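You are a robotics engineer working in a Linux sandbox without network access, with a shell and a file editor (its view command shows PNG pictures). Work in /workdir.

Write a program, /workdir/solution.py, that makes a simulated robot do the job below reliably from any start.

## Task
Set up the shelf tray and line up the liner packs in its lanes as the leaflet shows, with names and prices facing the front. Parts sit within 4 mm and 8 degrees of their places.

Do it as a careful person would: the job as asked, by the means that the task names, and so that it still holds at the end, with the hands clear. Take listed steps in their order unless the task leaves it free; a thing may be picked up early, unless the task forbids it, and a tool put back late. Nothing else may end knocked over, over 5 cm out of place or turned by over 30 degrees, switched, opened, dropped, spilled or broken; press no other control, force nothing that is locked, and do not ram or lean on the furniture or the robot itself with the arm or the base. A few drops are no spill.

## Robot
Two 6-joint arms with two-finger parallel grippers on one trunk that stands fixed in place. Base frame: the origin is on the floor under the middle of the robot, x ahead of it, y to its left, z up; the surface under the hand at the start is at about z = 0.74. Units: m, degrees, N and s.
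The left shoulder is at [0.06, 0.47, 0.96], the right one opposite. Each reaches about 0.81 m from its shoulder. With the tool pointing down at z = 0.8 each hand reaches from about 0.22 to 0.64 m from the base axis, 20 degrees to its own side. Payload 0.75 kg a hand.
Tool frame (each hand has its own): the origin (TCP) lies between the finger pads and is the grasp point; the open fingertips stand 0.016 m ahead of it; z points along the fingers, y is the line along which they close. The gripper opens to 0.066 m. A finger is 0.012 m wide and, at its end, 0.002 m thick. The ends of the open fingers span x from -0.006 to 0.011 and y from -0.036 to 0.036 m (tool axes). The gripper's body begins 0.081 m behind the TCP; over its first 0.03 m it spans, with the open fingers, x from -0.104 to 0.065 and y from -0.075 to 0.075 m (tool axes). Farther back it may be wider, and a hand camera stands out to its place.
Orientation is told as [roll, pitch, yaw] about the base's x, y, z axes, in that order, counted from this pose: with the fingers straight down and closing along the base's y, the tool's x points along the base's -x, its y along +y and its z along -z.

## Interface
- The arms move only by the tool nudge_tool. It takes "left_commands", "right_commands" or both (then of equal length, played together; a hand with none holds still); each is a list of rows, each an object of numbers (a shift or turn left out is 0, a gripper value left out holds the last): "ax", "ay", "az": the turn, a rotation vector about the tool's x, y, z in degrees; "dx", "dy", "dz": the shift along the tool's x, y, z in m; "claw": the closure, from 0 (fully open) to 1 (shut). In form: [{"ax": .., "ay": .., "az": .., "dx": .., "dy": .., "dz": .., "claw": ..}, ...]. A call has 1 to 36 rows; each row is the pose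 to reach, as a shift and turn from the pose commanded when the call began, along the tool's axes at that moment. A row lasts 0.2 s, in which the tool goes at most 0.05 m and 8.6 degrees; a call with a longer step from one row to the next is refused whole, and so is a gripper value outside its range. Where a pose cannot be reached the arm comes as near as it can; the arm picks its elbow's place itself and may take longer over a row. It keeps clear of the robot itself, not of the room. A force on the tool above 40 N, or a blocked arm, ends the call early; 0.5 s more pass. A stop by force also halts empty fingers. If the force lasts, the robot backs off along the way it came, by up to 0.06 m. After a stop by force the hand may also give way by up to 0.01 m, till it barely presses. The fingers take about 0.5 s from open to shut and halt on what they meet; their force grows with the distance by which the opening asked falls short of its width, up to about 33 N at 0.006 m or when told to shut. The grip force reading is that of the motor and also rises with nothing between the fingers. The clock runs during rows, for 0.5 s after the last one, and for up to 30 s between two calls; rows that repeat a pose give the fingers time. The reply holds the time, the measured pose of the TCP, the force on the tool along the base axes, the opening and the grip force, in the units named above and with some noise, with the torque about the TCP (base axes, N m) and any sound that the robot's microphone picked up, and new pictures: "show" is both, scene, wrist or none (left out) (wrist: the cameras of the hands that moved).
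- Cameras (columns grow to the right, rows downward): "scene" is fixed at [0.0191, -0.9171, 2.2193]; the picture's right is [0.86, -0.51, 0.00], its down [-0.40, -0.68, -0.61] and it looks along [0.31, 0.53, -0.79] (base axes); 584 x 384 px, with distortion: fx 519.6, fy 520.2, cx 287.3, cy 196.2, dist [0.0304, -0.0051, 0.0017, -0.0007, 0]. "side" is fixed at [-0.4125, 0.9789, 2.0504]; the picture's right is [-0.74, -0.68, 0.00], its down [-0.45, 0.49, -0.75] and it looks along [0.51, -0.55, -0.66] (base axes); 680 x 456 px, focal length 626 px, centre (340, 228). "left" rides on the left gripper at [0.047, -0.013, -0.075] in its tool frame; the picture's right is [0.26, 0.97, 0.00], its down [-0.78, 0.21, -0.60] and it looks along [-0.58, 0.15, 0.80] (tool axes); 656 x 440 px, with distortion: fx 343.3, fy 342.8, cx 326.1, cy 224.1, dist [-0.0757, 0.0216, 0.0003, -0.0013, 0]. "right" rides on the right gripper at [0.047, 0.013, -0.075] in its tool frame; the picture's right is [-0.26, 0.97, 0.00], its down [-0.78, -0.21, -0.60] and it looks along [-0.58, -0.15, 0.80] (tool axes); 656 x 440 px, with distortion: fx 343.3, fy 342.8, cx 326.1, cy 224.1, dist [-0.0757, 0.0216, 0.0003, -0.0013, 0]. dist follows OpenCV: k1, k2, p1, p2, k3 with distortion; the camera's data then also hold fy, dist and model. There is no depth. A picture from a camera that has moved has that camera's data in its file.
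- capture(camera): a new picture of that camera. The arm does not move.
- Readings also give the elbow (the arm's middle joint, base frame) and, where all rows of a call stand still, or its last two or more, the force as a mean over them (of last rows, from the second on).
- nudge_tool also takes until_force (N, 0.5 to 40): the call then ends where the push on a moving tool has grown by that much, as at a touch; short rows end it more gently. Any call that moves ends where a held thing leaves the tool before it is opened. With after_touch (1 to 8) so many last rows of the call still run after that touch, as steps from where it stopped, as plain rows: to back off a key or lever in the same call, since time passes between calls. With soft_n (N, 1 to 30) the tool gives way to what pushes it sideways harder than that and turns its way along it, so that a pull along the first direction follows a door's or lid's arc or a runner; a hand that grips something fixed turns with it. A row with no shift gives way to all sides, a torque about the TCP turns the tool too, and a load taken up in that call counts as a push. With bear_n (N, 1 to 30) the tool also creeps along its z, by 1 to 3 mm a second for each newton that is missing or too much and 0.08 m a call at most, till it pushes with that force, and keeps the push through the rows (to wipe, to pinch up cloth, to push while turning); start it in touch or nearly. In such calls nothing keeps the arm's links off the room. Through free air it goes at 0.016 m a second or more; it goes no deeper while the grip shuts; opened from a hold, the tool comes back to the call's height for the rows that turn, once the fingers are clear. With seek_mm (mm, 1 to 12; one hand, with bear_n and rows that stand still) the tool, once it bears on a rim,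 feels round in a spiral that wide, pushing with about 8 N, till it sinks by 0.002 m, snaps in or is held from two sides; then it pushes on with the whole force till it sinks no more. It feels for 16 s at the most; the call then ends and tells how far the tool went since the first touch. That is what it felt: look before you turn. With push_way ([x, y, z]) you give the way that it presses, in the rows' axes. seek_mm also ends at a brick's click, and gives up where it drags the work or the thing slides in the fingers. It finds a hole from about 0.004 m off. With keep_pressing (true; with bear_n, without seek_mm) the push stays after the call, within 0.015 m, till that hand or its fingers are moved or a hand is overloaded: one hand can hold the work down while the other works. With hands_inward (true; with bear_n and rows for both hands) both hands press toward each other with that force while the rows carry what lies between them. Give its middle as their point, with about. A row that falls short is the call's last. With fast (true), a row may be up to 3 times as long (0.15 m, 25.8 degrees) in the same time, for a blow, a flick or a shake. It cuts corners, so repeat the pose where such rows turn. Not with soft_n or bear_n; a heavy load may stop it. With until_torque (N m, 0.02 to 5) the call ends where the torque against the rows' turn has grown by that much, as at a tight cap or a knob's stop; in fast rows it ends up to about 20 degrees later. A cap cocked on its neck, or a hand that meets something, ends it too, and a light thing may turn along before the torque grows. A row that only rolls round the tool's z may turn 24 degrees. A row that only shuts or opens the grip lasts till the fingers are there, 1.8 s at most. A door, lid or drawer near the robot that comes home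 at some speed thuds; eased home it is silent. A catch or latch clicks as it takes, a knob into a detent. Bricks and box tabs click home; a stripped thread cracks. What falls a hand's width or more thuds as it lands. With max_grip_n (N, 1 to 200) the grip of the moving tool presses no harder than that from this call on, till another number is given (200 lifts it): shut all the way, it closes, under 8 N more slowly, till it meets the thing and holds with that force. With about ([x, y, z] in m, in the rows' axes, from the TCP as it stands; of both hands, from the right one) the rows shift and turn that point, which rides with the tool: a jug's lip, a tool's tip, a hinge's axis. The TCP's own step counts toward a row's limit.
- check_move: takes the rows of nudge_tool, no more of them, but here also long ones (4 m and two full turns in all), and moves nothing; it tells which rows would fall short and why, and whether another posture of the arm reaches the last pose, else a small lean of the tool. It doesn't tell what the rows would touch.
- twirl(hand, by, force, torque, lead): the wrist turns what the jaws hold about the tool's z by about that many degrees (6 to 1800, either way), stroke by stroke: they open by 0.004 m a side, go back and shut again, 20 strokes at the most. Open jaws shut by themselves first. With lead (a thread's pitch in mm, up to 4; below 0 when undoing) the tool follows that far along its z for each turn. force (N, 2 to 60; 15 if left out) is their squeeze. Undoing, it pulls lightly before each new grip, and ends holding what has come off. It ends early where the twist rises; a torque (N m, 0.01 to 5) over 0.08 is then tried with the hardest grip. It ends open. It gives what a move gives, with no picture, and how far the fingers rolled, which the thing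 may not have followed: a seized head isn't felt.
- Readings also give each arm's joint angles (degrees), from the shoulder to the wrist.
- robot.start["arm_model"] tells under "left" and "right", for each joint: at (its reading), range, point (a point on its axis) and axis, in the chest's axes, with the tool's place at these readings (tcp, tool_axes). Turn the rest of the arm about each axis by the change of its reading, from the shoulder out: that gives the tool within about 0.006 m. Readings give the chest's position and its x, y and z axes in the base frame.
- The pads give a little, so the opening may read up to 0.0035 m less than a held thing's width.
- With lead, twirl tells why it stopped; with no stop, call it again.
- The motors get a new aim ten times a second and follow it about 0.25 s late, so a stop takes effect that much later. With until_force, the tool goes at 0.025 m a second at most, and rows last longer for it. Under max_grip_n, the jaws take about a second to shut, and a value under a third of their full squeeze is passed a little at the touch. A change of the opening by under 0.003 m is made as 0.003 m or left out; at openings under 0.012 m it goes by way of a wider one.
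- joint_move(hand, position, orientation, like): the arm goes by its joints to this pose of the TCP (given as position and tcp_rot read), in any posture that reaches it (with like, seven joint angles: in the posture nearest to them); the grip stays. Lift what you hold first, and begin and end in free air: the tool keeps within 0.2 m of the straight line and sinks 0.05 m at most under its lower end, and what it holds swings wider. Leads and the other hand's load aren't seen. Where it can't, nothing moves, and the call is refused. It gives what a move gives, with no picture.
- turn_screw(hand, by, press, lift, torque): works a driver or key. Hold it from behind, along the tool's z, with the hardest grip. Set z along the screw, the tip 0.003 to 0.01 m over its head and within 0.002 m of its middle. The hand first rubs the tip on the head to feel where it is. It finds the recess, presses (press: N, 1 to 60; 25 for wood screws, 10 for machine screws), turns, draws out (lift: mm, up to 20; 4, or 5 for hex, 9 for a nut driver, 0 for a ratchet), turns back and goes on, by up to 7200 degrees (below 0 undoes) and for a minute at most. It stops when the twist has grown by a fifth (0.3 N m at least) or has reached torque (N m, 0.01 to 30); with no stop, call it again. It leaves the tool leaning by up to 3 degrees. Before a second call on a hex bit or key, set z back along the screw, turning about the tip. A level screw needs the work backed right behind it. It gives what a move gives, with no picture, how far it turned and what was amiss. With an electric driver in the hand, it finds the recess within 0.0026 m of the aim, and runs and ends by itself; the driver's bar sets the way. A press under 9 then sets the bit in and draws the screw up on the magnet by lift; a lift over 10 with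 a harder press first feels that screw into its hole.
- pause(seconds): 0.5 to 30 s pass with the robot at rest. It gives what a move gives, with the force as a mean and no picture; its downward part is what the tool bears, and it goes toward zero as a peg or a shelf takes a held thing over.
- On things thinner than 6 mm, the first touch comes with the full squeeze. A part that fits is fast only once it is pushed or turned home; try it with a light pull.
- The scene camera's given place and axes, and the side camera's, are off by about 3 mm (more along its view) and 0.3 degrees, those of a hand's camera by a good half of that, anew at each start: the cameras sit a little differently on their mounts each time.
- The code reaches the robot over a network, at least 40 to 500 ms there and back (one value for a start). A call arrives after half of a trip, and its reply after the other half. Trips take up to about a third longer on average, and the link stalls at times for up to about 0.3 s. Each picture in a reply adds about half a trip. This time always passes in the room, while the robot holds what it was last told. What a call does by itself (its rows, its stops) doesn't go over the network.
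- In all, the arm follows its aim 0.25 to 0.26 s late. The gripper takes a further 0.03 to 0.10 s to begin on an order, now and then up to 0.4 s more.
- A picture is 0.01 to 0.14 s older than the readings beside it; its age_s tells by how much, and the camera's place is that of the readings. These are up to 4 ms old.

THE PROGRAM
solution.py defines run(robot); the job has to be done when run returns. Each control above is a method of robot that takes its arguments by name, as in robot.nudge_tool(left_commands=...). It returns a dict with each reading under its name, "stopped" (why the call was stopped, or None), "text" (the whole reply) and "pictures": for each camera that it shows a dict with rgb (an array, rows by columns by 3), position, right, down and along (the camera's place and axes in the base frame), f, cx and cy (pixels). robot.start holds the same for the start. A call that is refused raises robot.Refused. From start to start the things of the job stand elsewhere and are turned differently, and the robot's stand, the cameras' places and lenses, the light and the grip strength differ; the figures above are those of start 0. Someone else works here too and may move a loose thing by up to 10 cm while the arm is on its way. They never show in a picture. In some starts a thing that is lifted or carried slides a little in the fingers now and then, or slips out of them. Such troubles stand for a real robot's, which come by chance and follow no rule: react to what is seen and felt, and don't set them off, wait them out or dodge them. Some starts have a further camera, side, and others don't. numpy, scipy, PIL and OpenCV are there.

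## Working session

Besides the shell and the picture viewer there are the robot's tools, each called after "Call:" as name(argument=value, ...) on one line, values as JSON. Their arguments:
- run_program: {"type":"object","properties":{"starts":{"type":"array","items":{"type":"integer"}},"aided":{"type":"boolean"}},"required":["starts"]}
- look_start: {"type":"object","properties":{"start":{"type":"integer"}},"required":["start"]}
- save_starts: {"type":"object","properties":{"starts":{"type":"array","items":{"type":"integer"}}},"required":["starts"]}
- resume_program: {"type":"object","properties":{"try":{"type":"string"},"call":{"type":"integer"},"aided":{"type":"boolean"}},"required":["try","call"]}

Start 0 reads:
time: 0.0
left_position: [0.3288, 0.1313, 1.0429]
left_tcp_rot: [0.6, 0.5, 0.0]
left_force: [-0.9, 0.0, -0.1]
left_torque: [0.03, 0.04, -0.01]
left_finger_gap: 0.0661
left_grasp_force: 0.1
left_joint angles: [51.6, 15.0, 0.0, 73.4, 0.0, 92.4, 51.5]
left_elbow: [0.1442, 0.364, 1.234]
right_position: [0.3236, -0.1441, 1.0483]
right_tcp_rot: [-0.4, 0.4, 0.2]
right_force: [0.2, -0.9, -0.2]
right_torque: [-0.01, 0.02, 0.02]
right_finger_gap: 0.0661
right_grasp_force: 0.1
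right_joint angles: [51.0, 12.1, 0.0, 76.5, 0.1, 92.0, 50.8]
right_elbow: [0.136, -0.3759, 1.241]
chest position: [0.0, 0.0001, 0.9602]
chest axes: [[1.0, 0.0004, 0.0], [-0.0004, 1.0, 0.0], [0.0, 0.0, 1.0]]
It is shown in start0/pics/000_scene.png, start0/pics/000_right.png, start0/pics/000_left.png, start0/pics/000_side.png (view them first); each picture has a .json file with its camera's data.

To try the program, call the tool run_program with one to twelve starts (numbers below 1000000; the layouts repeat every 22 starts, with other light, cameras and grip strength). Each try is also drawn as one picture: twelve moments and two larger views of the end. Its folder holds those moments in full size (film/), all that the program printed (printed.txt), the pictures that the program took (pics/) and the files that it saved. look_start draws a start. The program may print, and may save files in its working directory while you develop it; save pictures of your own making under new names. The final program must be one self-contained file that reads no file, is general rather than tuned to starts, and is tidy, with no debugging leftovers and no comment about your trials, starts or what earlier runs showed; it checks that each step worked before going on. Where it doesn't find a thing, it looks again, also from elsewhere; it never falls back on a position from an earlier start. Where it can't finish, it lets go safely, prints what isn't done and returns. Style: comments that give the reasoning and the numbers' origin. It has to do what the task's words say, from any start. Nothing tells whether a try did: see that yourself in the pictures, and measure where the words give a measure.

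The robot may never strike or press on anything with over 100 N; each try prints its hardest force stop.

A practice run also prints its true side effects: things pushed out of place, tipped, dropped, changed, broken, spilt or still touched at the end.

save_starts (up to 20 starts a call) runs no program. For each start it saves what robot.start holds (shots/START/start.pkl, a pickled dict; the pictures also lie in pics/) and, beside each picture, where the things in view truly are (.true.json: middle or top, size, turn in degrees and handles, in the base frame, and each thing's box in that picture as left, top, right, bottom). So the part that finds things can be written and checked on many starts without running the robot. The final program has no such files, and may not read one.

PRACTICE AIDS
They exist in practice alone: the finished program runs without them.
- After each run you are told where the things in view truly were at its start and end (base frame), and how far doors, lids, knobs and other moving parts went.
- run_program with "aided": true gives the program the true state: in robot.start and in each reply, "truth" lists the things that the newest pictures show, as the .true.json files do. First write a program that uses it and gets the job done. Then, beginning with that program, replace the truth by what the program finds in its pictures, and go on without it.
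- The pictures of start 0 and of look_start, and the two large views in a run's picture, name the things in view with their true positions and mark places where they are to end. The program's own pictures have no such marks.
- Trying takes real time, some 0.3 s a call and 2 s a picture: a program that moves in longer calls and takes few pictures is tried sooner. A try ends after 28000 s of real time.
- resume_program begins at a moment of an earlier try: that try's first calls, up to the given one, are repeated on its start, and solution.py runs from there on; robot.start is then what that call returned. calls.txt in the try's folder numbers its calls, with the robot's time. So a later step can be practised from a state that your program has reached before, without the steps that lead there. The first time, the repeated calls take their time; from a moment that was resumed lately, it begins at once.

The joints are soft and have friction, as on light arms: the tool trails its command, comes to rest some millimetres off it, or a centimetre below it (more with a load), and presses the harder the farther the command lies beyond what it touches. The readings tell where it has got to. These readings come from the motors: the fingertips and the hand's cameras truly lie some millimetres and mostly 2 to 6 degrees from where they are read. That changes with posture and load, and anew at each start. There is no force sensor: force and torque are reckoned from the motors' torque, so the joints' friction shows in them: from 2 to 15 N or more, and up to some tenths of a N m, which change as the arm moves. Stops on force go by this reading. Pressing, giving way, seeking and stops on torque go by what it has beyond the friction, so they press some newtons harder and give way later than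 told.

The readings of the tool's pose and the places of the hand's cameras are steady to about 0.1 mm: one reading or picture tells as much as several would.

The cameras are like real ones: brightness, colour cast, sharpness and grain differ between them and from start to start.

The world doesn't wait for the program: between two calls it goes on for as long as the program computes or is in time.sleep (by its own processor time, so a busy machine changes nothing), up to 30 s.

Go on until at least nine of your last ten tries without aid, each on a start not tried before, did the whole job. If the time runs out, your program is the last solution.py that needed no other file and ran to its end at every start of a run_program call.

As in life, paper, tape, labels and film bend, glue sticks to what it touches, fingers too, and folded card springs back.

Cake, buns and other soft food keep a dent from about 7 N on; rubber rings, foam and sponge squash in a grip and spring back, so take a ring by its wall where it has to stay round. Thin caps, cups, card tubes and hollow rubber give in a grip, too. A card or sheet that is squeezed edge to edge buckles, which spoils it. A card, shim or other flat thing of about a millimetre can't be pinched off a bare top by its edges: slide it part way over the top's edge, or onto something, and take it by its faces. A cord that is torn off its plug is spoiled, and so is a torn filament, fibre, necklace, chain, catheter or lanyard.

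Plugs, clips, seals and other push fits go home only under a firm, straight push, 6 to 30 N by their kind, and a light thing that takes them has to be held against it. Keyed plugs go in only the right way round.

```bash
cd /workdir; ls -laR . | head -50; for f in start0/pics/*.json; do echo $f; cat $f; echo; done; nproc; free -g; python3 -V; pip list 2>/dev/null
```

```text
.:
total 16
drwxr-xr-x  4 agent agent 4096 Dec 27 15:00 .
drwxr-xr-x 22 root  root  4096 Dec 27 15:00 ..
drwxr-xr-x  2 agent agent 4096 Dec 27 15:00 pics
drwxr-xr-x  3 agent agent 4096 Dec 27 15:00 start0

./pics:
total 8
drwxr-xr-x 2 agent agent 4096 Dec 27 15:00 .
drwxr-xr-x 4 agent agent 4096 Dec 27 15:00 ..

./start0:
total 12
drwxr-xr-x 3 agent agent 4096 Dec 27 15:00 .
drwxr-xr-x 4 agent agent 4096 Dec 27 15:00 ..
drwxr-xr-x 2 agent agent 4096 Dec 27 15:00 pics

./start0/pics:
total 1596
drwxr-xr-x 2 agent agent   4096 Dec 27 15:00 .
drwxr-xr-x 3 agent agent   4096 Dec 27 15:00 ..
-rw-r--r-- 1 agent agent    276 Jan  1  1970 000_left.json
-rw-r--r-- 1 agent agent 369345 Jan  1  1970 000_left.png
-rw-r--r-- 1 agent agent    278 Jan  1  1970 000_right.json
-rw-r--r-- 1 agent agent 345807 Jan  1  1970 000_right.png
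-rw-r--r-- 1 agent agent    278 Jan  1  1970 000_scene.json
-rw-r--r-- 1 agent agent 380065 Jan  1  1970 000_scene.png
-rw-r--r-- 1 agent agent    200 Jan  1  1970 000_side.json
-rw-r--r-- 1 agent agent 505469 Jan  1  1970 000_side.png
start0/pics/000_left.json
{"position": [0.2835, 0.1199, 1.1187], "right": [-0.256, 0.9666, 0.0126], "down": [0.7809, 0.1991, 0.5922], "along": [0.5699, 0.1614, -0.8057], "f": 343.3, "cx": 326.1, "cy": 224.1, "fy": 342.8, "dist": [-0.0757, 0.0216, 0.0003, -0.0013, 0], "model": "radial", "age_s": 0.027}
start0/pics/000_right.json
{"position": [0.2768, -0.132, 1.1236], "right": [0.2526, 0.9676, -0.0082], "down": [0.7805, -0.1988, 0.5926], "along": [0.5719, -0.156, -0.8054], "f": 343.3, "cx": 326.1, "cy": 224.1, "fy": 342.8, "dist": [-0.0757, 0.0216, 0.0003, -0.0013, 0], "model": "radial", "age_s": 0.049}
start0/pics/000_scene.json
{"position": [0.0191, -0.9171, 2.2193], "right": [0.8619, -0.5071, 0.0], "down": [-0.4008, -0.6811, -0.6128], "along": [0.3107, 0.5281, -0.7903], "f": 519.6, "cx": 287.3, "cy": 196.2, "fy": 520.2, "dist": [0.0304, -0.0051, 0.0017, -0.0007, 0], "model": "radial", "age_s": 0.065}
start0/pics/000_side.json
{"position": [-0.4125, 0.9789, 2.0504], "right": [-0.7358, -0.6772, 0.0], "down": [-0.4496, 0.4884, -0.7479], "along": [0.5065, -0.5503, -0.6638], "f": 626.4, "cx": 340.0, "cy": 228.0, "age_s": 0.087}
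2
               total        used        free      shared  buff/cache   available
Mem:               3           0           3           0           0           3
Swap:              0           0           0
Python 3.13.15
```

View /workdir/start0/pics/000_scene.png

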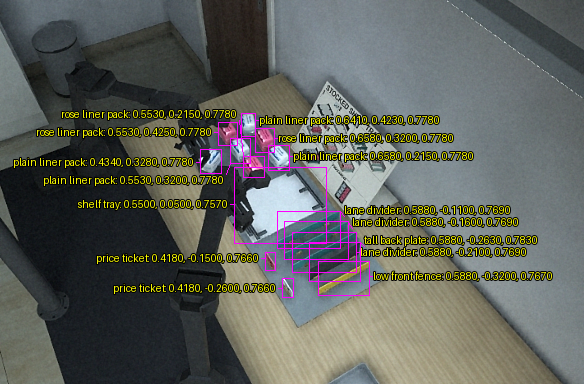

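View /workdir/start0/pics/000_right.png

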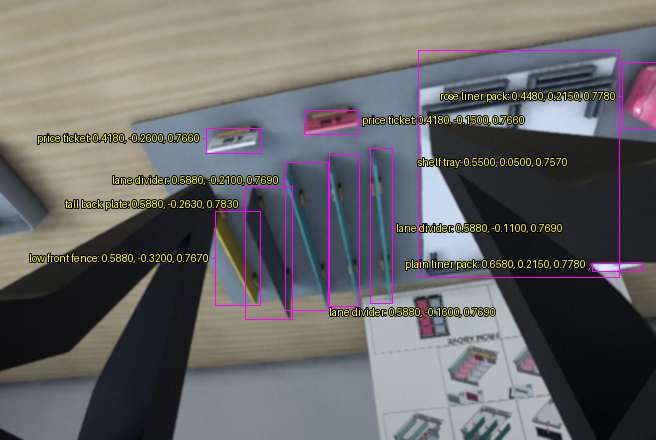

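View /workdir/start0/pics/000_left.png

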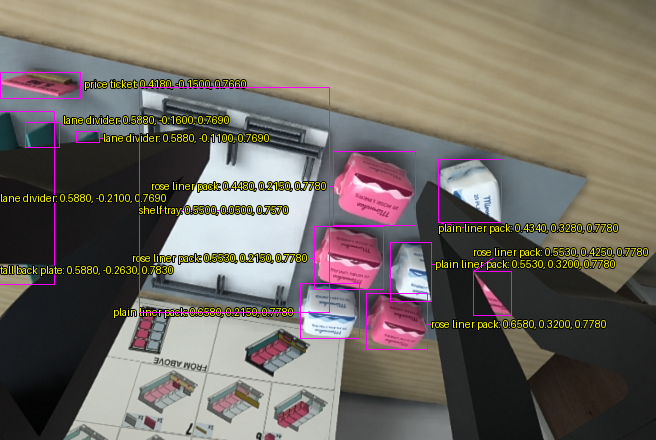

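View /workdir/start0/pics/000_side.png

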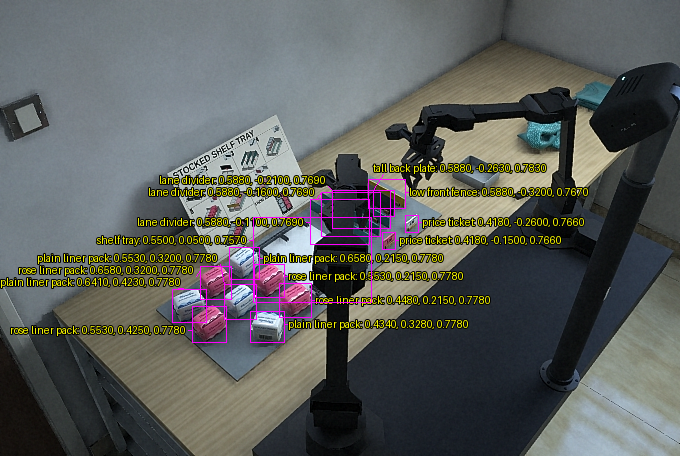

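Call:
save_starts(starts=[0,1,2,3,4,5,6,7,8,9,10,11,12,13,14,15,16,17,18,19])

```text
shots/0: start.pkl, pics/000_scene.true.json, pics/000_right.true.json, pics/000_left.true.json, pics/000_side.true.json
shots/1: start.pkl, pics/000_scene.true.json, pics/000_right.true.json, pics/000_left.true.json, pics/000_side.true.json
shots/2: start.pkl, pics/000_scene.true.json, pics/000_right.true.json, pics/000_left.true.json, pics/000_side.true.json
shots/3: start.pkl, pics/000_scene.true.json, pics/000_right.true.json, pics/000_left.true.json, pics/000_side.true.json
shots/4: start.pkl, pics/000_scene.true.json, pics/000_right.true.json, pics/000_left.true.json, pics/000_side.true.json
shots/5: start.pkl, pics/000_scene.true.json, pics/000_right.true.json, pics/000_left.true.json, pics/000_side.true.json
shots/6: start.pkl, pics/000_scene.true.json, pics/000_right.true.json, pics/000_left.true.json, pics/000_side.true.json
shots/7: start.pkl, pics/000_scene.true.json, pics/000_right.true.json, pics/000_left.true.json, pics/000_side.true.json
shots/8: start.pkl, pics/000_scene.true.json, pics/000_right.true.json, pics/000_left.true.json, pics/000_side.true.json
shots/9: start.pkl, pics/000_scene.true.json, pics/000_right.true.json, pics/000_left.true.json, pics/000_side.true.json
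shots/10: start.pkl, pics/000_scene.true.json, pics/000_right.true.json, pics/000_left.true.json, pics/000_side.true.json
shots/11: start.pkl, pics/000_scene.true.json, pics/000_right.true.json, pics/000_left.true.json, pics/000_side.true.json
shots/12: start.pkl, pics/000_scene.true.json, pics/000_right.true.json, pics/000_left.true.json, pics/000_side.true.json
shots/13: start.pkl, pics/000_scene.true.json, pics/000_right.true.json, pics/000_left.true.json, pics/000_side.true.json
shots/14: start.pkl, pics/000_scene.true.json, pics/000_right.true.json, pics/000_left.true.json, pics/000_side.true.json
shots/15: start.pkl, pics/000_scene.true.json, pics/000_right.true.json, pics/000_left.true.json, pics/000_side.true.json
shots/16: start.pkl, pics/000_scene.true.json, pics/000_right.true.json, pics/000_left.true.json, pics/000_side.true.json
shots/17: start.pkl, pics/000_scene.true.json, pics/000_right.true.json, pics/000_left.true.json, pics/000_side.true.json
shots/18: start.pkl, pics/000_scene.true.json, pics/000_right.true.json, pics/000_left.true.json, pics/000_side.true.json
shots/19: start.pkl, pics/000_scene.true.json, pics/000_right.true.json, pics/000_left.true.json, pics/000_side.true.json
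```

```bash
cd /workdir; ls -R shots/0 shots/1; cat shots/0/pics/000_scene.true.json; python3 -c "
import pickle
d=pickle.load(open('shots/0/start.pkl','rb'))
for k,v in d.items():
    if k=='pictures':
        for kk,vv in v.items(): print(kk,{a:(b if a!='rgb' else b.shape) for a,b in vv.items()})
    else: print(k,v)
import numpy,scipy,cv2,PIL
print(numpy.__version__,scipy.__version__,cv2.__version__,PIL.__version__)
"
```

```text
shots/0:
pics
start.pkl

shots/0/pics:
000_left.json
000_left.png
000_left.true.json
000_right.json
000_right.png
000_right.true.json
000_scene.json
000_scene.png
000_scene.true.json
000_side.json
000_side.png
000_side.true.json

shots/1:
pics
start.pkl

shots/1/pics:
000_left.json
000_left.png
000_left.true.json
000_right.json
000_right.png
000_right.true.json
000_scene.json
000_scene.png
000_scene.true.json
000_side.json
000_side.png
000_side.true.json
{"time_s": 0.0, "things": [{"name": "lane divider", "centre": [0.588, -0.11, 0.769], "size": [0.003, 0.245, 0.042], "yaw": -90.0, "tilt": 0, "foot_top_z": [0.748, 0.79], "box": [277, 211, 340, 248]}, {"name": "lane divider", "centre": [0.588, -0.16, 0.769], "size": [0.003, 0.245, 0.042], "yaw": -90.0, "tilt": 0, "foot_top_z": [0.748, 0.79], "box": [284, 221, 348, 259]}, {"name": "lane divider", "centre": [0.588, -0.21, 0.769], "size": [0.003, 0.245, 0.042], "yaw": -90.0, "tilt": 0, "foot_top_z": [0.748, 0.79], "box": [292, 232, 356, 272]}, {"name": "tall back plate", "centre": [0.588, -0.263, 0.783], "size": [0.192, 0.003, 0.07], "yaw": 0.0, "tilt": 2, "foot_top_z": [0.748, 0.818], "box": [309, 242, 360, 281]}, {"name": "low front fence", "centre": [0.588, -0.32, 0.767], "size": [0.192, 0.003, 0.038], "yaw": 0.0, "tilt": 0, "foot_top_z": [0.748, 0.786], "box": [318, 261, 369, 295]}, {"name":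 "plain liner pack", "centre": [0.641, 0.423, 0.778], "size": [0.073, 0.051, 0.059], "yaw": -109.0, "tilt": 0, "foot_top_z": [0.748, 0.807], "box": [241, 113, 255, 136]}, {"name": "plain liner pack", "centre": [0.658, 0.215, 0.778], "size": [0.073, 0.051, 0.059], "yaw": -86.0, "tilt": 0, "foot_top_z": [0.748, 0.807], "box": [268, 145, 289, 170]}, {"name": "plain liner pack", "centre": [0.553, 0.32, 0.778], "size": [0.073, 0.051, 0.059], "yaw": -90.0, "tilt": 0, "foot_top_z": [0.748, 0.807], "box": [230, 138, 250, 163]}, {"name": "plain liner pack", "centre": [0.434, 0.328, 0.778], "size": [0.073, 0.051, 0.059], "yaw": 33.0, "tilt": 0, "foot_top_z": [0.748, 0.807], "box": [200, 149, 221, 173]}, {"name": "price ticket", "centre": [0.418, -0.26, 0.766], "size": [0.056, 0.003, 0.036], "yaw": -90.0, "tilt": 0, "foot_top_z": [0.748, 0.784], "box": [282, 278, 293, 297]}, {"name": "rose liner pack", "centre": [0.658, 0.32, 0.778], "size": [0.073, 0.051, 0.059], "yaw": -96.0, "tilt": 0, "foot_top_z": [0.748, 0.807], "box": [255, 128, 274, 152]}, {"name": "rose liner pack", "centre": [0.553, 0.425, 0.778], "size": [0.073, 0.051, 0.059], "yaw": -92.0, "tilt": 0, "foot_top_z": [0.748, 0.807], "box": [218, 122, 237, 145]}, {"name": "rose liner pack", "centre": [0.553, 0.215, 0.778], "size": [0.073, 0.051, 0.059], "yaw": -91.0, "tilt": 0, "foot_top_z": [0.748, 0.807], "box": [243, 156, 264, 177]}, {"name": "rose liner pack", "centre": [0.448, 0.215, 0.778], "size": [0.073, 0.051, 0.059], "yaw": -96.0, "tilt": 0, "foot_top_z": [0.748, 0.807]}, {"name": "price ticket", "centre": [0.418, -0.15, 0.766], "size": [0.056, 0.003, 0.036], "yaw": -90.0, "tilt": 0, "foot_top_z": [0.748, 0.784], "box": [265, 252, 275, 270]}, {"name": "shelf tray", "centre": [0.55, 0.05, 0.757], "size": [0.204, 0.291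, 0.018], "yaw": -90.0, "tilt": 0, "foot_top_z": [0.748, 0.766], "box": [234, 167, 326, 243]}]}stopped None
text time: 0.0
left_position: [0.3288, 0.1313, 1.0429]
left_tcp_rot: [0.6, 0.5, 0.0]
left_force: [-0.9, 0.0, -0.1]
left_torque: [0.03, 0.04, -0.01]
left_finger_gap: 0.0661
left_grasp_force: 0.1
left_joint angles: [51.6, 15.0, 0.0, 73.4, 0.0, 92.4, 51.5]
left_elbow: [0.1442, 0.364, 1.234]
right_position: [0.3236, -0.1441, 1.0483]
right_tcp_rot: [-0.4, 0.4, 0.2]
right_force: [0.2, -0.9, -0.2]
right_torque: [-0.01, 0.02, 0.02]
right_finger_gap: 0.0661
right_grasp_force: 0.1
right_joint angles: [51.0, 12.1, 0.0, 76.5, 0.1, 92.0, 50.8]
right_elbow: [0.136, -0.3759, 1.241]
chest position: [0.0, 0.0001, 0.9602]
chest axes: [[1.0, 0.0004, 0.0], [-0.0004, 1.0, 0.0], [0.0, 0.0, 1.0]]
time 0.0
left_position [0.3288, 0.1313, 1.0429]
left_tcp_rot [0.6, 0.5, 0.0]
left_force [-0.9, 0.0, -0.1]
left_torque [0.03, 0.04, -0.01]
left_finger_gap 0.0661
left_grasp_force 0.1
left_joint angles [51.6, 15.0, 0.0, 73.4, 0.0, 92.4, 51.5]
left_elbow [0.1442, 0.364, 1.234]
right_position [0.3236, -0.1441, 1.0483]
right_tcp_rot [-0.4, 0.4, 0.2]
right_force [0.2, -0.9, -0.2]
right_torque [-0.01, 0.02, 0.02]
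right_finger_gap 0.0661
right_grasp_force 0.1
right_joint angles [51.0, 12.1, 0.0, 76.5, 0.1, 92.0, 50.8]
right_elbow [0.136, -0.3759, 1.241]
chest position [0.0, 0.0001, 0.9602]
chest axes [[1.0, 0.0004, 0.0], [-0.0004, 1.0, 0.0], [0.0, 0.0, 1.0]]
scene {'position': array([ 0.0191, -0.9171,  2.2193]), 'right': array([ 0.8619, -0.5071,  0.    ]), 'down': array([-0.4008, -0.6811, -0.6128]), 'along': array([ 0.3107,  0.5281, -0.7903]), 'f': 519.6, 'cx': 287.3, 'cy': 196.2, 'fy': 520.2, 'dist': array([ 0.0304, -0.0051,  0.0017, -0.0007,  0.    ]), 'model': 'radial', 'age_s': 0.065, 'rgb': (384, 584, 3)}
right {'position': array([ 0.2768, -0.132 ,  1.1236]), 'right': array([ 0.2526,  0.9676, -0.0082]), 'down': array([ 0.7805, -0.1988,  0.5926]), 'along': array([ 0.5719, -0.156 , -0.8054]), 'f': 343.3, 'cx': 326.1, 'cy': 224.1, 'fy': 342.8, 'dist': array([-0.0757,  0.0216,  0.0003, -0.0013,  0.    ]), 'model': 'radial', 'age_s': 0.049, 'rgb': (440, 656, 3)}
left {'position': array([0.2835, 0.1199, 1.1187]), 'right': array([-0.256 ,  0.9666,  0.0126]), 'down': array([0.7809, 0.1991, 0.5922]), 'along': array([ 0.5699,  0.1614, -0.8057]), 'f': 343.3, 'cx': 326.1, 'cy': 224.1, 'fy': 342.8, 'dist': array([-0.0757,  0.0216,  0.0003, -0.0013,  0.    ]), 'model': 'radial', 'age_s': 0.027, 'rgb': (440, 656, 3)}
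side {'position': array([-0.4125,  0.9789,  2.0504]), 'right': array([-0.7358, -0.6772,  0.    ]), 'down': array([-0.4496,  0.4884, -0.7479]), 'along': array([ 0.5065, -0.5503, -0.6638]), 'f': 626.4, 'cx': 340.0, 'cy': 228.0, 'age_s': 0.087, 'rgb': (456, 680, 3)}
arm_model {'left': {'at': [51.56, 15.05, 0.0, 73.35, 0.01, 92.39, 51.48], 'range': [[-175.0, 175.0], [-104.0, 70.0], [0.0, 0.0], [2.0, 178.0], [-175.0, 175.0], [-105.0, 126.0], [-175.0, 175.0]], 'point': [[0.06, 0.47, -0.048], [0.06, 0.47, 0.0], [0.06, 0.47, 0.0], [0.1442, 0.364, 0.2743], [0.2684, 0.2074, 0.2798], [0.3306, 0.1291, 0.2826], [0.3297, 0.1302, 0.1779]], 'axis': [[0.0, 0.0, -1.0], [0.7833, 0.6216, 0.0], [0.0, 0.0, 0.0], [0.7833, 0.6216, 0.0], [-0.6214, 0.783, -0.0279], [0.7833, 0.6216, -0.0002], [0.0086, -0.0106, 0.9999]], 'slides': [False, False, False, False, False, False, False], 'tcp': [0.3289, 0.1312, 0.0829], 'tool_axes': [[-1.0, 0.0006, 0.0079], [0.0007, 0.9999, 0.0106], [-0.0079, 0.0106, -0.9999]]}, 'right': {'at': [51.02, 12.08, 0.0, 76.52, 0.06, 91.97, 50.81], 'range': [[-175.0, 175.0], [-104.0, 70.0], [0.0, 0.0], [2.0, 178.0], [-175.0, 175.0], [-105.0, 126.0], [-175.0, 175.0]], 'point': [[0.06, -0.47, -0.0481], [0.06, -0.47, 0.0], [0.06, -0.47, 0.0], [0.1361, -0.3759, 0.2809], [0.2619, -0.2205, 0.2858], [0.3248, -0.1428, 0.2882], [0.324, -0.1435, 0.1835]], 'axis': [[0.0, 0.0, 1.0], [-0.7774, 0.6291, 0.0], [0.0, 0.0, 0.0], [-0.7774, 0.6291, 0.0], [0.6289, 0.7771, 0.0245], [-0.7774, 0.629, 0.0011], [-0.007, -0.007, -1.0]], 'slides': [False, False, False, False, False, False, False], 'tcp': [0.3234, -0.1442, 0.0885], 'tool_axes': [[-1.0, -0.0028, 0.0063], [-0.0028, 1.0, -0.007], [-0.0063, -0.007, -1.0]]}}
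2.3.5 1.16.1 4.12.0 12.3.0
```

```bash
cd /workdir; cat > lst.py <<'E'
import json,sys,glob
for s in range(20):
    th={}
    print('--- start',s, [f.split('_')[-1] for f in glob.glob(f'shots/{s}/pics/*.png')])
    for f in glob.glob(f'shots/{s}/pics/*.true.json'):
        for t in json.load(open(f))['things']:
            th[(t['name'],tuple(t['centre']))]=t
    for k in sorted(th):
        t=th[k]
        print('  ',t['name'],t['centre'],t['size'],t['yaw'],t['tilt'],t['foot_top_z'], {a:b for a,b in t.items() if a not in('name','centre','size','yaw','tilt','foot_top_z','box')} or '')
E
python3 lst.py | head -150
```

```text
--- start 0 ['scene.png', 'left.png', 'right.png', 'side.png']
   lane divider [0.588, -0.21, 0.769] [0.003, 0.245, 0.042] -90.0 0 [0.748, 0.79] 
   lane divider [0.588, -0.16, 0.769] [0.003, 0.245, 0.042] -90.0 0 [0.748, 0.79] 
   lane divider [0.588, -0.11, 0.769] [0.003, 0.245, 0.042] -90.0 0 [0.748, 0.79] 
   low front fence [0.588, -0.32, 0.767] [0.192, 0.003, 0.038] 0.0 0 [0.748, 0.786] 
   plain liner pack [0.434, 0.328, 0.778] [0.073, 0.051, 0.059] 33.0 0 [0.748, 0.807] 
   plain liner pack [0.553, 0.32, 0.778] [0.073, 0.051, 0.059] -90.0 0 [0.748, 0.807] 
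   plain liner pack [0.641, 0.423, 0.778] [0.073, 0.051, 0.059] -109.0 0 [0.748, 0.807] 
   plain liner pack [0.658, 0.215, 0.778] [0.073, 0.051, 0.059] -86.0 0 [0.748, 0.807] 
   price ticket [0.418, -0.26, 0.766] [0.056, 0.003, 0.036] -90.0 0 [0.748, 0.784] 
   price ticket [0.418, -0.15, 0.766] [0.056, 0.003, 0.036] -90.0 0 [0.748, 0.784] 
   rose liner pack [0.448, 0.215, 0.778] [0.073, 0.051, 0.059] -96.0 0 [0.748, 0.807] 
   rose liner pack [0.553, 0.215, 0.778] [0.073, 0.051, 0.059] -91.0 0 [0.748, 0.807] 
   rose liner pack [0.553, 0.425, 0.778] [0.073, 0.051, 0.059] -92.0 0 [0.748, 0.807] 
   rose liner pack [0.658, 0.32, 0.778] [0.073, 0.051, 0.059] -96.0 0 [0.748, 0.807] 
   shelf tray [0.55, 0.05, 0.757] [0.204, 0.291, 0.018] -90.0 0 [0.748, 0.766] 
   tall back plate [0.588, -0.263, 0.783] [0.192, 0.003, 0.07] 0.0 2 [0.748, 0.818] 
--- start 1 ['scene.png', 'left.png', 'right.png', 'side.png']
   lane divider [0.588, -0.26, 0.769] [0.003, 0.245, 0.042] -90.0 0 [0.748, 0.79] 
   lane divider [0.588, -0.21, 0.769] [0.003, 0.245, 0.042] -90.0 0 [0.748, 0.79] 
   lane divider [0.588, -0.16, 0.769] [0.003, 0.245, 0.042] -90.0 0 [0.748, 0.79] 
   low front fence [0.588, -0.37, 0.767] [0.192, 0.003, 0.038] 0.0 0 [0.748, 0.786] 
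   plain liner pack [0.448, 0.27, 0.778] [0.073, 0.051, 0.059] -93.0 0 [0.748, 0.807] 
   plain liner pack [0.561, 0.28, 0.778] [0.073, 0.051, 0.059] 83.0 0 [0.748, 0.807] 
   plain liner pack [0.656, 0.391, 0.778] [0.073, 0.051, 0.059] 136.0 0 [0.748, 0.807] 
   plain liner pack [0.658, 0.165, 0.778] [0.073, 0.051, 0.059] -86.0 0 [0.748, 0.807] 
   price ticket [0.418, -0.31, 0.766] [0.056, 0.003, 0.036] -90.0 0 [0.748, 0.784] 
   price ticket [0.418, -0.2, 0.766] [0.056, 0.003, 0.036] -90.0 0 [0.748, 0.784] 
   rose liner pack [0.448, 0.165, 0.778] [0.073, 0.051, 0.059] -96.0 0 [0.748, 0.807] 
   rose liner pack [0.553, 0.165, 0.778] [0.073, 0.051, 0.059] -91.0 0 [0.748, 0.807] 
   rose liner pack [0.569, 0.384, 0.778] [0.073, 0.051, 0.059] 87.0 0 [0.748, 0.807] 
   rose liner pack [0.658, 0.27, 0.778] [0.073, 0.051, 0.059] -96.0 0 [0.748, 0.807] 
   shelf tray [0.55, 0.0, 0.757] [0.204, 0.291, 0.018] -90.0 0 [0.748, 0.766] 
   tall back plate [0.588, -0.314, 0.783] [0.192, 0.003, 0.07] 0.0 2 [0.748, 0.818] 
--- start 2 ['scene.png', 'left.png', 'right.png', 'side.png']
   lane divider [0.588, -0.26, 0.769] [0.003, 0.245, 0.042] -90.0 0 [0.748, 0.79] 
   lane divider [0.588, -0.21, 0.769] [0.003, 0.245, 0.042] -90.0 0 [0.748, 0.79] 
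   lane divider [0.588, -0.16, 0.769] [0.003, 0.245, 0.042] -90.0 0 [0.748, 0.79] 
   low front fence [0.588, -0.37, 0.767] [0.192, 0.003, 0.038] 0.0 0 [0.748, 0.786] 
   plain liner pack [0.461, 0.273, 0.778] [0.073, 0.051, 0.059] -119.0 0 [0.748, 0.807] 
   plain liner pack [0.557, 0.26, 0.778] [0.073, 0.051, 0.059] 127.0 0 [0.748, 0.807] 
   plain liner pack [0.658, 0.375, 0.778] [0.073, 0.051, 0.059] -86.0 0 [0.748, 0.807] 
   plain liner pack [0.666, 0.16, 0.778] [0.073, 0.051, 0.059] -168.0 0 [0.748, 0.807] 
   price ticket [0.418, -0.31, 0.766] [0.056, 0.003, 0.036] -90.0 0 [0.748, 0.784] 
   price ticket [0.418, -0.2, 0.766] [0.056, 0.003, 0.036] -90.0 0 [0.748, 0.784] 
   rose liner pack [0.448, 0.165, 0.778] [0.073, 0.051, 0.059] -96.0 0 [0.748, 0.807] 
   rose liner pack [0.553, 0.165, 0.778] [0.073, 0.051, 0.059] -91.0 0 [0.748, 0.807] 
   rose liner pack [0.57, 0.392, 0.778] [0.073, 0.051, 0.059] 134.0 0 [0.748, 0.807] 
   rose liner pack [0.658, 0.27, 0.778] [0.073, 0.051, 0.059] -96.0 0 [0.748, 0.807] 
   shelf tray [0.55, 0.0, 0.757] [0.204, 0.291, 0.018] -90.0 0 [0.748, 0.766] 
   tall back plate [0.588, -0.314, 0.783] [0.192, 0.003, 0.07] 0.0 2 [0.748, 0.818] 
--- start 3 ['scene.png', 'left.png', 'right.png', 'side.png']
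   lane divider [0.588, -0.26, 0.769] [0.003, 0.245, 0.042] -90.0 0 [0.748, 0.79] 
   lane divider [0.588, -0.21, 0.769] [0.003, 0.245, 0.042] -90.0 0 [0.748, 0.79] 
   lane divider [0.588, -0.16, 0.769] [0.003, 0.245, 0.042] -90.0 0 [0.748, 0.79] 
   low front fence [0.588, -0.37, 0.767] [0.192, 0.003, 0.038] 0.0 0 [0.748, 0.786] 
   plain liner pack [0.448, 0.27, 0.778] [0.073, 0.051, 0.059] -93.0 0 [0.748, 0.807] 
   plain liner pack [0.553, 0.27, 0.778] [0.073, 0.051, 0.059] -90.0 0 [0.748, 0.807] 
   plain liner pack [0.658, 0.165, 0.778] [0.073, 0.051, 0.059] -86.0 0 [0.748, 0.807] 
   plain liner pack [0.658, 0.375, 0.778] [0.073, 0.051, 0.059] -86.0 0 [0.748, 0.807] 
   price ticket [0.418, -0.31, 0.766] [0.056, 0.003, 0.036] -90.0 0 [0.748, 0.784] 
   price ticket [0.418, -0.2, 0.766] [0.056, 0.003, 0.036] -90.0 0 [0.748, 0.784] 
   rose liner pack [0.448, 0.165, 0.778] [0.073, 0.051, 0.059] -96.0 0 [0.748, 0.807] 
   rose liner pack [0.552, 0.145, 0.778] [0.073, 0.051, 0.059] 173.0 0 [0.748, 0.807] 
   rose liner pack [0.553, 0.375, 0.778] [0.073, 0.051, 0.059] -92.0 0 [0.748, 0.807] 
   rose liner pack [0.658, 0.27, 0.778] [0.073, 0.051, 0.059] -96.0 0 [0.748, 0.807] 
   shelf tray [0.55, 0.0, 0.757] [0.204, 0.291, 0.018] -90.0 0 [0.748, 0.766] 
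   tall back plate [0.588, -0.314, 0.783] [0.192, 0.003, 0.07] 0.0 2 [0.748, 0.818] 
--- start 4 ['scene.png', 'left.png', 'right.png', 'side.png']
   lane divider [0.588, -0.21, 0.769] [0.003, 0.245, 0.042] -90.0 0 [0.748, 0.79] 
   lane divider [0.588, -0.16, 0.769] [0.003, 0.245, 0.042] -90.0 0 [0.748, 0.79] 
   lane divider [0.588, -0.11, 0.769] [0.003, 0.245, 0.042] -90.0 0 [0.748, 0.79] 
   low front fence [0.588, -0.32, 0.767] [0.192, 0.003, 0.038] 0.0 0 [0.748, 0.786] 
   plain liner pack [0.434, 0.328, 0.778] [0.073, 0.051, 0.059] -120.0 0 [0.748, 0.807] 
   plain liner pack [0.568, 0.319, 0.778] [0.073, 0.051, 0.059] -156.0 0 [0.748, 0.807] 
   plain liner pack [0.632, 0.226, 0.778] [0.073, 0.051, 0.059] -176.0 0 [0.748, 0.807] 
   plain liner pack [0.658, 0.425, 0.778] [0.073, 0.051, 0.059] -86.0 0 [0.748, 0.807] 
   price ticket [0.418, -0.26, 0.766] [0.056, 0.003, 0.036] -90.0 0 [0.748, 0.784] 
   price ticket [0.418, -0.15, 0.766] [0.056, 0.003, 0.036] -90.0 0 [0.748, 0.784] 
   rose liner pack [0.448, 0.215, 0.778] [0.073, 0.051, 0.059] -96.0 0 [0.748, 0.807] 
   rose liner pack [0.542, 0.444, 0.778] [0.073, 0.051, 0.059] -37.0 0 [0.748, 0.807] 
   rose liner pack [0.553, 0.215, 0.778] [0.073, 0.051, 0.059] -91.0 0 [0.748, 0.807] 
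   rose liner pack [0.658, 0.32, 0.778] [0.073, 0.051, 0.059] -96.0 0 [0.748, 0.807] 
   shelf tray [0.55, 0.05, 0.757] [0.204, 0.291, 0.018] -90.0 0 [0.748, 0.766] 
   tall back plate [0.588, -0.264, 0.783] [0.192, 0.003, 0.07] 0.0 2 [0.748, 0.818] 
--- start 5 ['scene.png', 'left.png', 'right.png', 'side.png']
   lane divider [0.588, -0.21, 0.769] [0.003, 0.245, 0.042] -90.0 0 [0.748, 0.79] 
   lane divider [0.588, -0.16, 0.769] [0.003, 0.245, 0.042] -90.0 0 [0.748, 0.79] 
   lane divider [0.588, -0.11, 0.769] [0.003, 0.245, 0.042] -90.0 0 [0.748, 0.79] 
   low front fence [0.588, -0.32, 0.767] [0.192, 0.003, 0.038] 0.0 0 [0.748, 0.786] 
   plain liner pack [0.448, 0.32, 0.778] [0.073, 0.051, 0.059] -93.0 0 [0.748, 0.807] 
   plain liner pack [0.553, 0.329, 0.778] [0.073, 0.051, 0.059] -44.0 0 [0.748, 0.807] 
   plain liner pack [0.64, 0.22, 0.778] [0.073, 0.051, 0.059] 49.0 0 [0.748, 0.807] 
   plain liner pack [0.658, 0.425, 0.778] [0.073, 0.051, 0.059] -86.0 0 [0.748, 0.807] 
   price ticket [0.418, -0.26, 0.766] [0.056, 0.003, 0.036] -90.0 0 [0.748, 0.784] 
   price ticket [0.418, -0.15, 0.766] [0.056, 0.003, 0.036] -90.0 0 [0.748, 0.784] 
   rose liner pack [0.448, 0.215, 0.778] [0.073, 0.051, 0.059] -96.0 0 [0.748, 0.807] 
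   rose liner pack [0.553, 0.215, 0.778] [0.073, 0.051, 0.059] -91.0 0 [0.748, 0.807] 
   rose liner pack [0.553, 0.425, 0.778] [0.073, 0.051, 0.059] -92.0 0 [0.748, 0.807] 
   rose liner pack [0.675, 0.312, 0.778] [0.073, 0.051, 0.059] -169.0 0 [0.748, 0.807] 
   security tag [0.248, -0.64, 0.75] [0.05, 0.024, 0.021] -110.0 0 [0.74, 0.761] 
   tall back plate [0.588, -0.264, 0.783] [0.192, 0.003, 0.07] 0.0 2 [0.748, 0.818] 
--- start 6 ['scene.png', 'left.png', 'right.png', 'side.png']
   lane divider [0.588, -0.21, 0.769] [0.003, 0.245, 0.042] -90.0 0 [0.748, 0.79] 
   lane divider [0.588, -0.16, 0.769] [0.003, 0.245, 0.042] -90.0 0 [0.748, 0.79] 
   lane divider [0.588, -0.11, 0.769] [0.003, 0.245, 0.042] -90.0 0 [0.748, 0.79] 
   low front fence [0.588, -0.32, 0.767] [0.192, 0.003, 0.038] 0.0 0 [0.748, 0.786] 
   plain liner pack [0.448, 0.32, 0.778] [0.073, 0.051, 0.059] -93.0 0 [0.748, 0.807] 
   plain liner pack [0.553, 0.32, 0.778] [0.073, 0.051, 0.059] -90.0 0 [0.748, 0.807] 
   plain liner pack [0.658, 0.215, 0.778] [0.073, 0.051, 0.059] -86.0 0 [0.748, 0.807] 
   plain liner pack [0.658, 0.425, 0.778] [0.073, 0.051, 0.059] -86.0 0 [0.748, 0.807] 
   price ticket [0.418, -0.26, 0.766] [0.056, 0.003, 0.036] -90.0 0 [0.748, 0.784] 
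   price ticket [0.418, -0.15, 0.766] [0.056, 0.003, 0.036] -90.0 0 [0.748, 0.784] 
   rose liner pack [0.448, 0.215, 0.778] [0.073, 0.051, 0.059] -96.0 0 [0.748, 0.807] 
   rose liner pack [0.553, 0.425, 0.778] [0.073, 0.051, 0.059] -92.0 0 [0.748, 0.807] 
   rose liner pack [0.572, 0.226, 0.778] [0.073, 0.051, 0.059] -149.0 0 [0.748, 0.807] 
   rose liner pack [0.658, 0.32, 0.778] [0.073, 0.051, 0.059] -96.0 0 [0.748, 0.807] 
   tall back plate [0.588, -0.264, 0.783] [0.192, 0.003, 0.07] 0.0 2 [0.748, 0.818] 
--- start 7 ['scene.png', 'left.png', 'right.png', 'side.png']
   lane divider [0.588, -0.21, 0.769] [0.003, 0.245, 0.042] -90.0 0 [0.748, 0.79] 
   lane divider [0.588, -0.16, 0.769] [0.003, 0.245, 0.042] -90.0 0 [0.748, 0.79] 
   lane divider [0.588, -0.11, 0.769] [0.003, 0.245, 0.042] -90.0 0 [0.748, 0.79] 
   low front fence [0.588, -0.32, 0.767] [0.192, 0.003, 0.038] 0.0 0 [0.748, 0.786] 
   plain liner pack [0.448, 0.32, 0.778] [0.073, 0.051, 0.059] -93.0 0 [0.748, 0.807] 
   plain liner pack [0.553, 0.32, 0.778] [0.073, 0.051, 0.059] -90.0 0 [0.748, 0.807] 
   plain liner pack [0.645, 0.198, 0.778] [0.073, 0.051, 0.059] 9.0 0 [0.748, 0.807] 
   plain liner pack [0.658, 0.425, 0.778] [0.073, 0.051, 0.059] -86.0 0 [0.748, 0.807] 
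   price ticket [0.418, -0.26, 0.766] [0.056, 0.003, 0.036] -90.0 0 [0.748, 0.784] 
   price ticket [0.418, -0.15, 0.766] [0.056, 0.003, 0.036] -90.0 0 [0.748, 0.784] 
   rose liner pack [0.448, 0.215, 0.778] [0.073, 0.051, 0.059] -96.0 0 [0.748, 0.807] 
   rose liner pack [0.55, 0.444, 0.778] [0.073, 0.051, 0.059] 5.0 0 [0.748, 0.807] 
   rose liner pack [0.553, 0.215, 0.778] [0.073, 0.051, 0.059] -91.0 0 [0.748, 0.807] 
   rose liner pack [0.658, 0.32, 0.778] [0.073, 0.051, 0.059] -96.0 0 [0.748, 0.807] 
   security tag [0.248, -0.64, 0.75] [0.05, 0.024, 0.021] -110.0 0 [0.74, 0.761] 
   tall back plate [0.588, -0.264, 0.783] [0.192, 0.003, 0.07] 0.0 2 [0.748, 0.818] 
--- start 8 ['scene.png', 'left.png', 'right.png', 'side.png']
   lane divider [0.588, -0.21, 0.769] [0.003, 0.245, 0.042] -90.0 0 [0.748, 0.79] 
   lane divider [0.588, -0.16, 0.769] [0.003, 0.245, 0.042] -90.0 0 [0.748, 0.79] 
   lane divider [0.588, -0.11, 0.769] [0.003, 0.245, 0.042] -90.0 0 [0.748, 0.79] 
   low front fence [0.588, -0.32, 0.767] [0.192, 0.003, 0.038] 0.0 0 [0.748, 0.786] 
   plain liner pack [0.448, 0.32, 0.778] [0.073, 0.051, 0.059] -93.0 0 [0.748, 0.807] 
   plain liner pack [0.54, 0.328, 0.778] [0.073, 0.051, 0.059] 13.0 0 [0.748, 0.807] 
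   plain liner pack [0.657, 0.414, 0.778] [0.073, 0.051, 0.059] -101.0 0 [0.748, 0.807] 
   plain liner pack [0.658, 0.215, 0.778] [0.073, 0.051, 0.059] -86.0 0 [0.748, 0.807] 
   price ticket [0.418, -0.26, 0.766] [0.056, 0.003, 0.036] -90.0 0 [0.748, 0.784] 
   price ticket [0.418, -0.15, 0.766] [0.056, 0.003, 0.036] -90.0 0 [0.748, 0.784] 
   rose liner pack [0.448, 0.215, 0.778] [0.073, 0.051, 0.059] -96.0 0 [0.748, 0.807] 
   rose liner pack [0.553, 0.215, 0.778] [0.073, 0.051, 0.059] -91.0 0 [0.748, 0.807] 
   rose liner pack [0.553, 0.425, 0.778] [0.073, 0.051, 0.059] -92.0 0 [0.748, 0.807] 
   rose liner pack [0.658, 0.32, 0.778] [0.073, 0.051, 0.059] -96.0 0 [0.748, 0.807] Traceback (most recent call last):
  File "/workdir/lst.py", line 10, in <module>
    print('  ',t['name'],t['centre'],t['size'],t['yaw'],t['tilt'],t['foot_top_z'], {a:b for a,b in t.items() if a not in('name','centre','size','yaw','tilt','foot_top_z','box')} or '')
    ~~~~~^^^^^^^^^^^^^^^^^^^^^^^^^^^^^^^^^^^^^^^^^^^^^^^^^^^^^^^^^^^^^^^^^^^^^^^^^^^^^^^^^^^^^^^^^^^^^^^^^^^^^^^^^^^^^^^^^^^^^^^^^^^^^^^^^^^^^^^^^^^^^^^^^^^^^^^^^^^^^^^^^^^^^^^^^^^^^^^
BrokenPipeError: [Errno 32] Broken pipe
```

```bash
cd /workdir; cat > mont.py <<'E'
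import sys,cv2,numpy as np
def mont(files,out,cols=3,scale=1.0,labels=None):
    ims=[cv2.imread(f) if isinstance(f,str) else f for f in files]
    ims=[cv2.resize(i,None,fx=scale,fy=scale,interpolation=cv2.INTER_CUBIC if scale>1 else cv2.INTER_AREA) for i in ims]
    H=max(i.shape[0] for i in ims);W=max(i.shape[1] for i in ims)
    rows=(len(ims)+cols-1)//cols
    o=np.zeros((rows*H,cols*W,3),np.uint8)
    for k,i in enumerate(ims):
        r,c=divmod(k,cols);o[r*H:r*H+i.shape[0],c*W:c*W+i.shape[1]]=i
        l=labels[k] if labels else (files[k][-28:] if isinstance(files[k],str) else str(k))
        cv2.putText(o,str(l),(c*W+3,r*H+14),0,0.45,(0,255,255),1)
    cv2.imwrite(out,o)
if __name__=='__main__':
    mont(sys.argv[4:],sys.argv[1],int(sys.argv[2]),float(sys.argv[3]))
E
mkdir -p v; python3 mont.py v/m.png 3 1 shots/{0,1,2,3,4,5,6,7,8}/pics/000_scene.png;python3 mont.py v/m2.png 3 1 shots/{0,1,2,3,4,5,6,7,8}/pics/000_left.png
```

```text
(no output)
```

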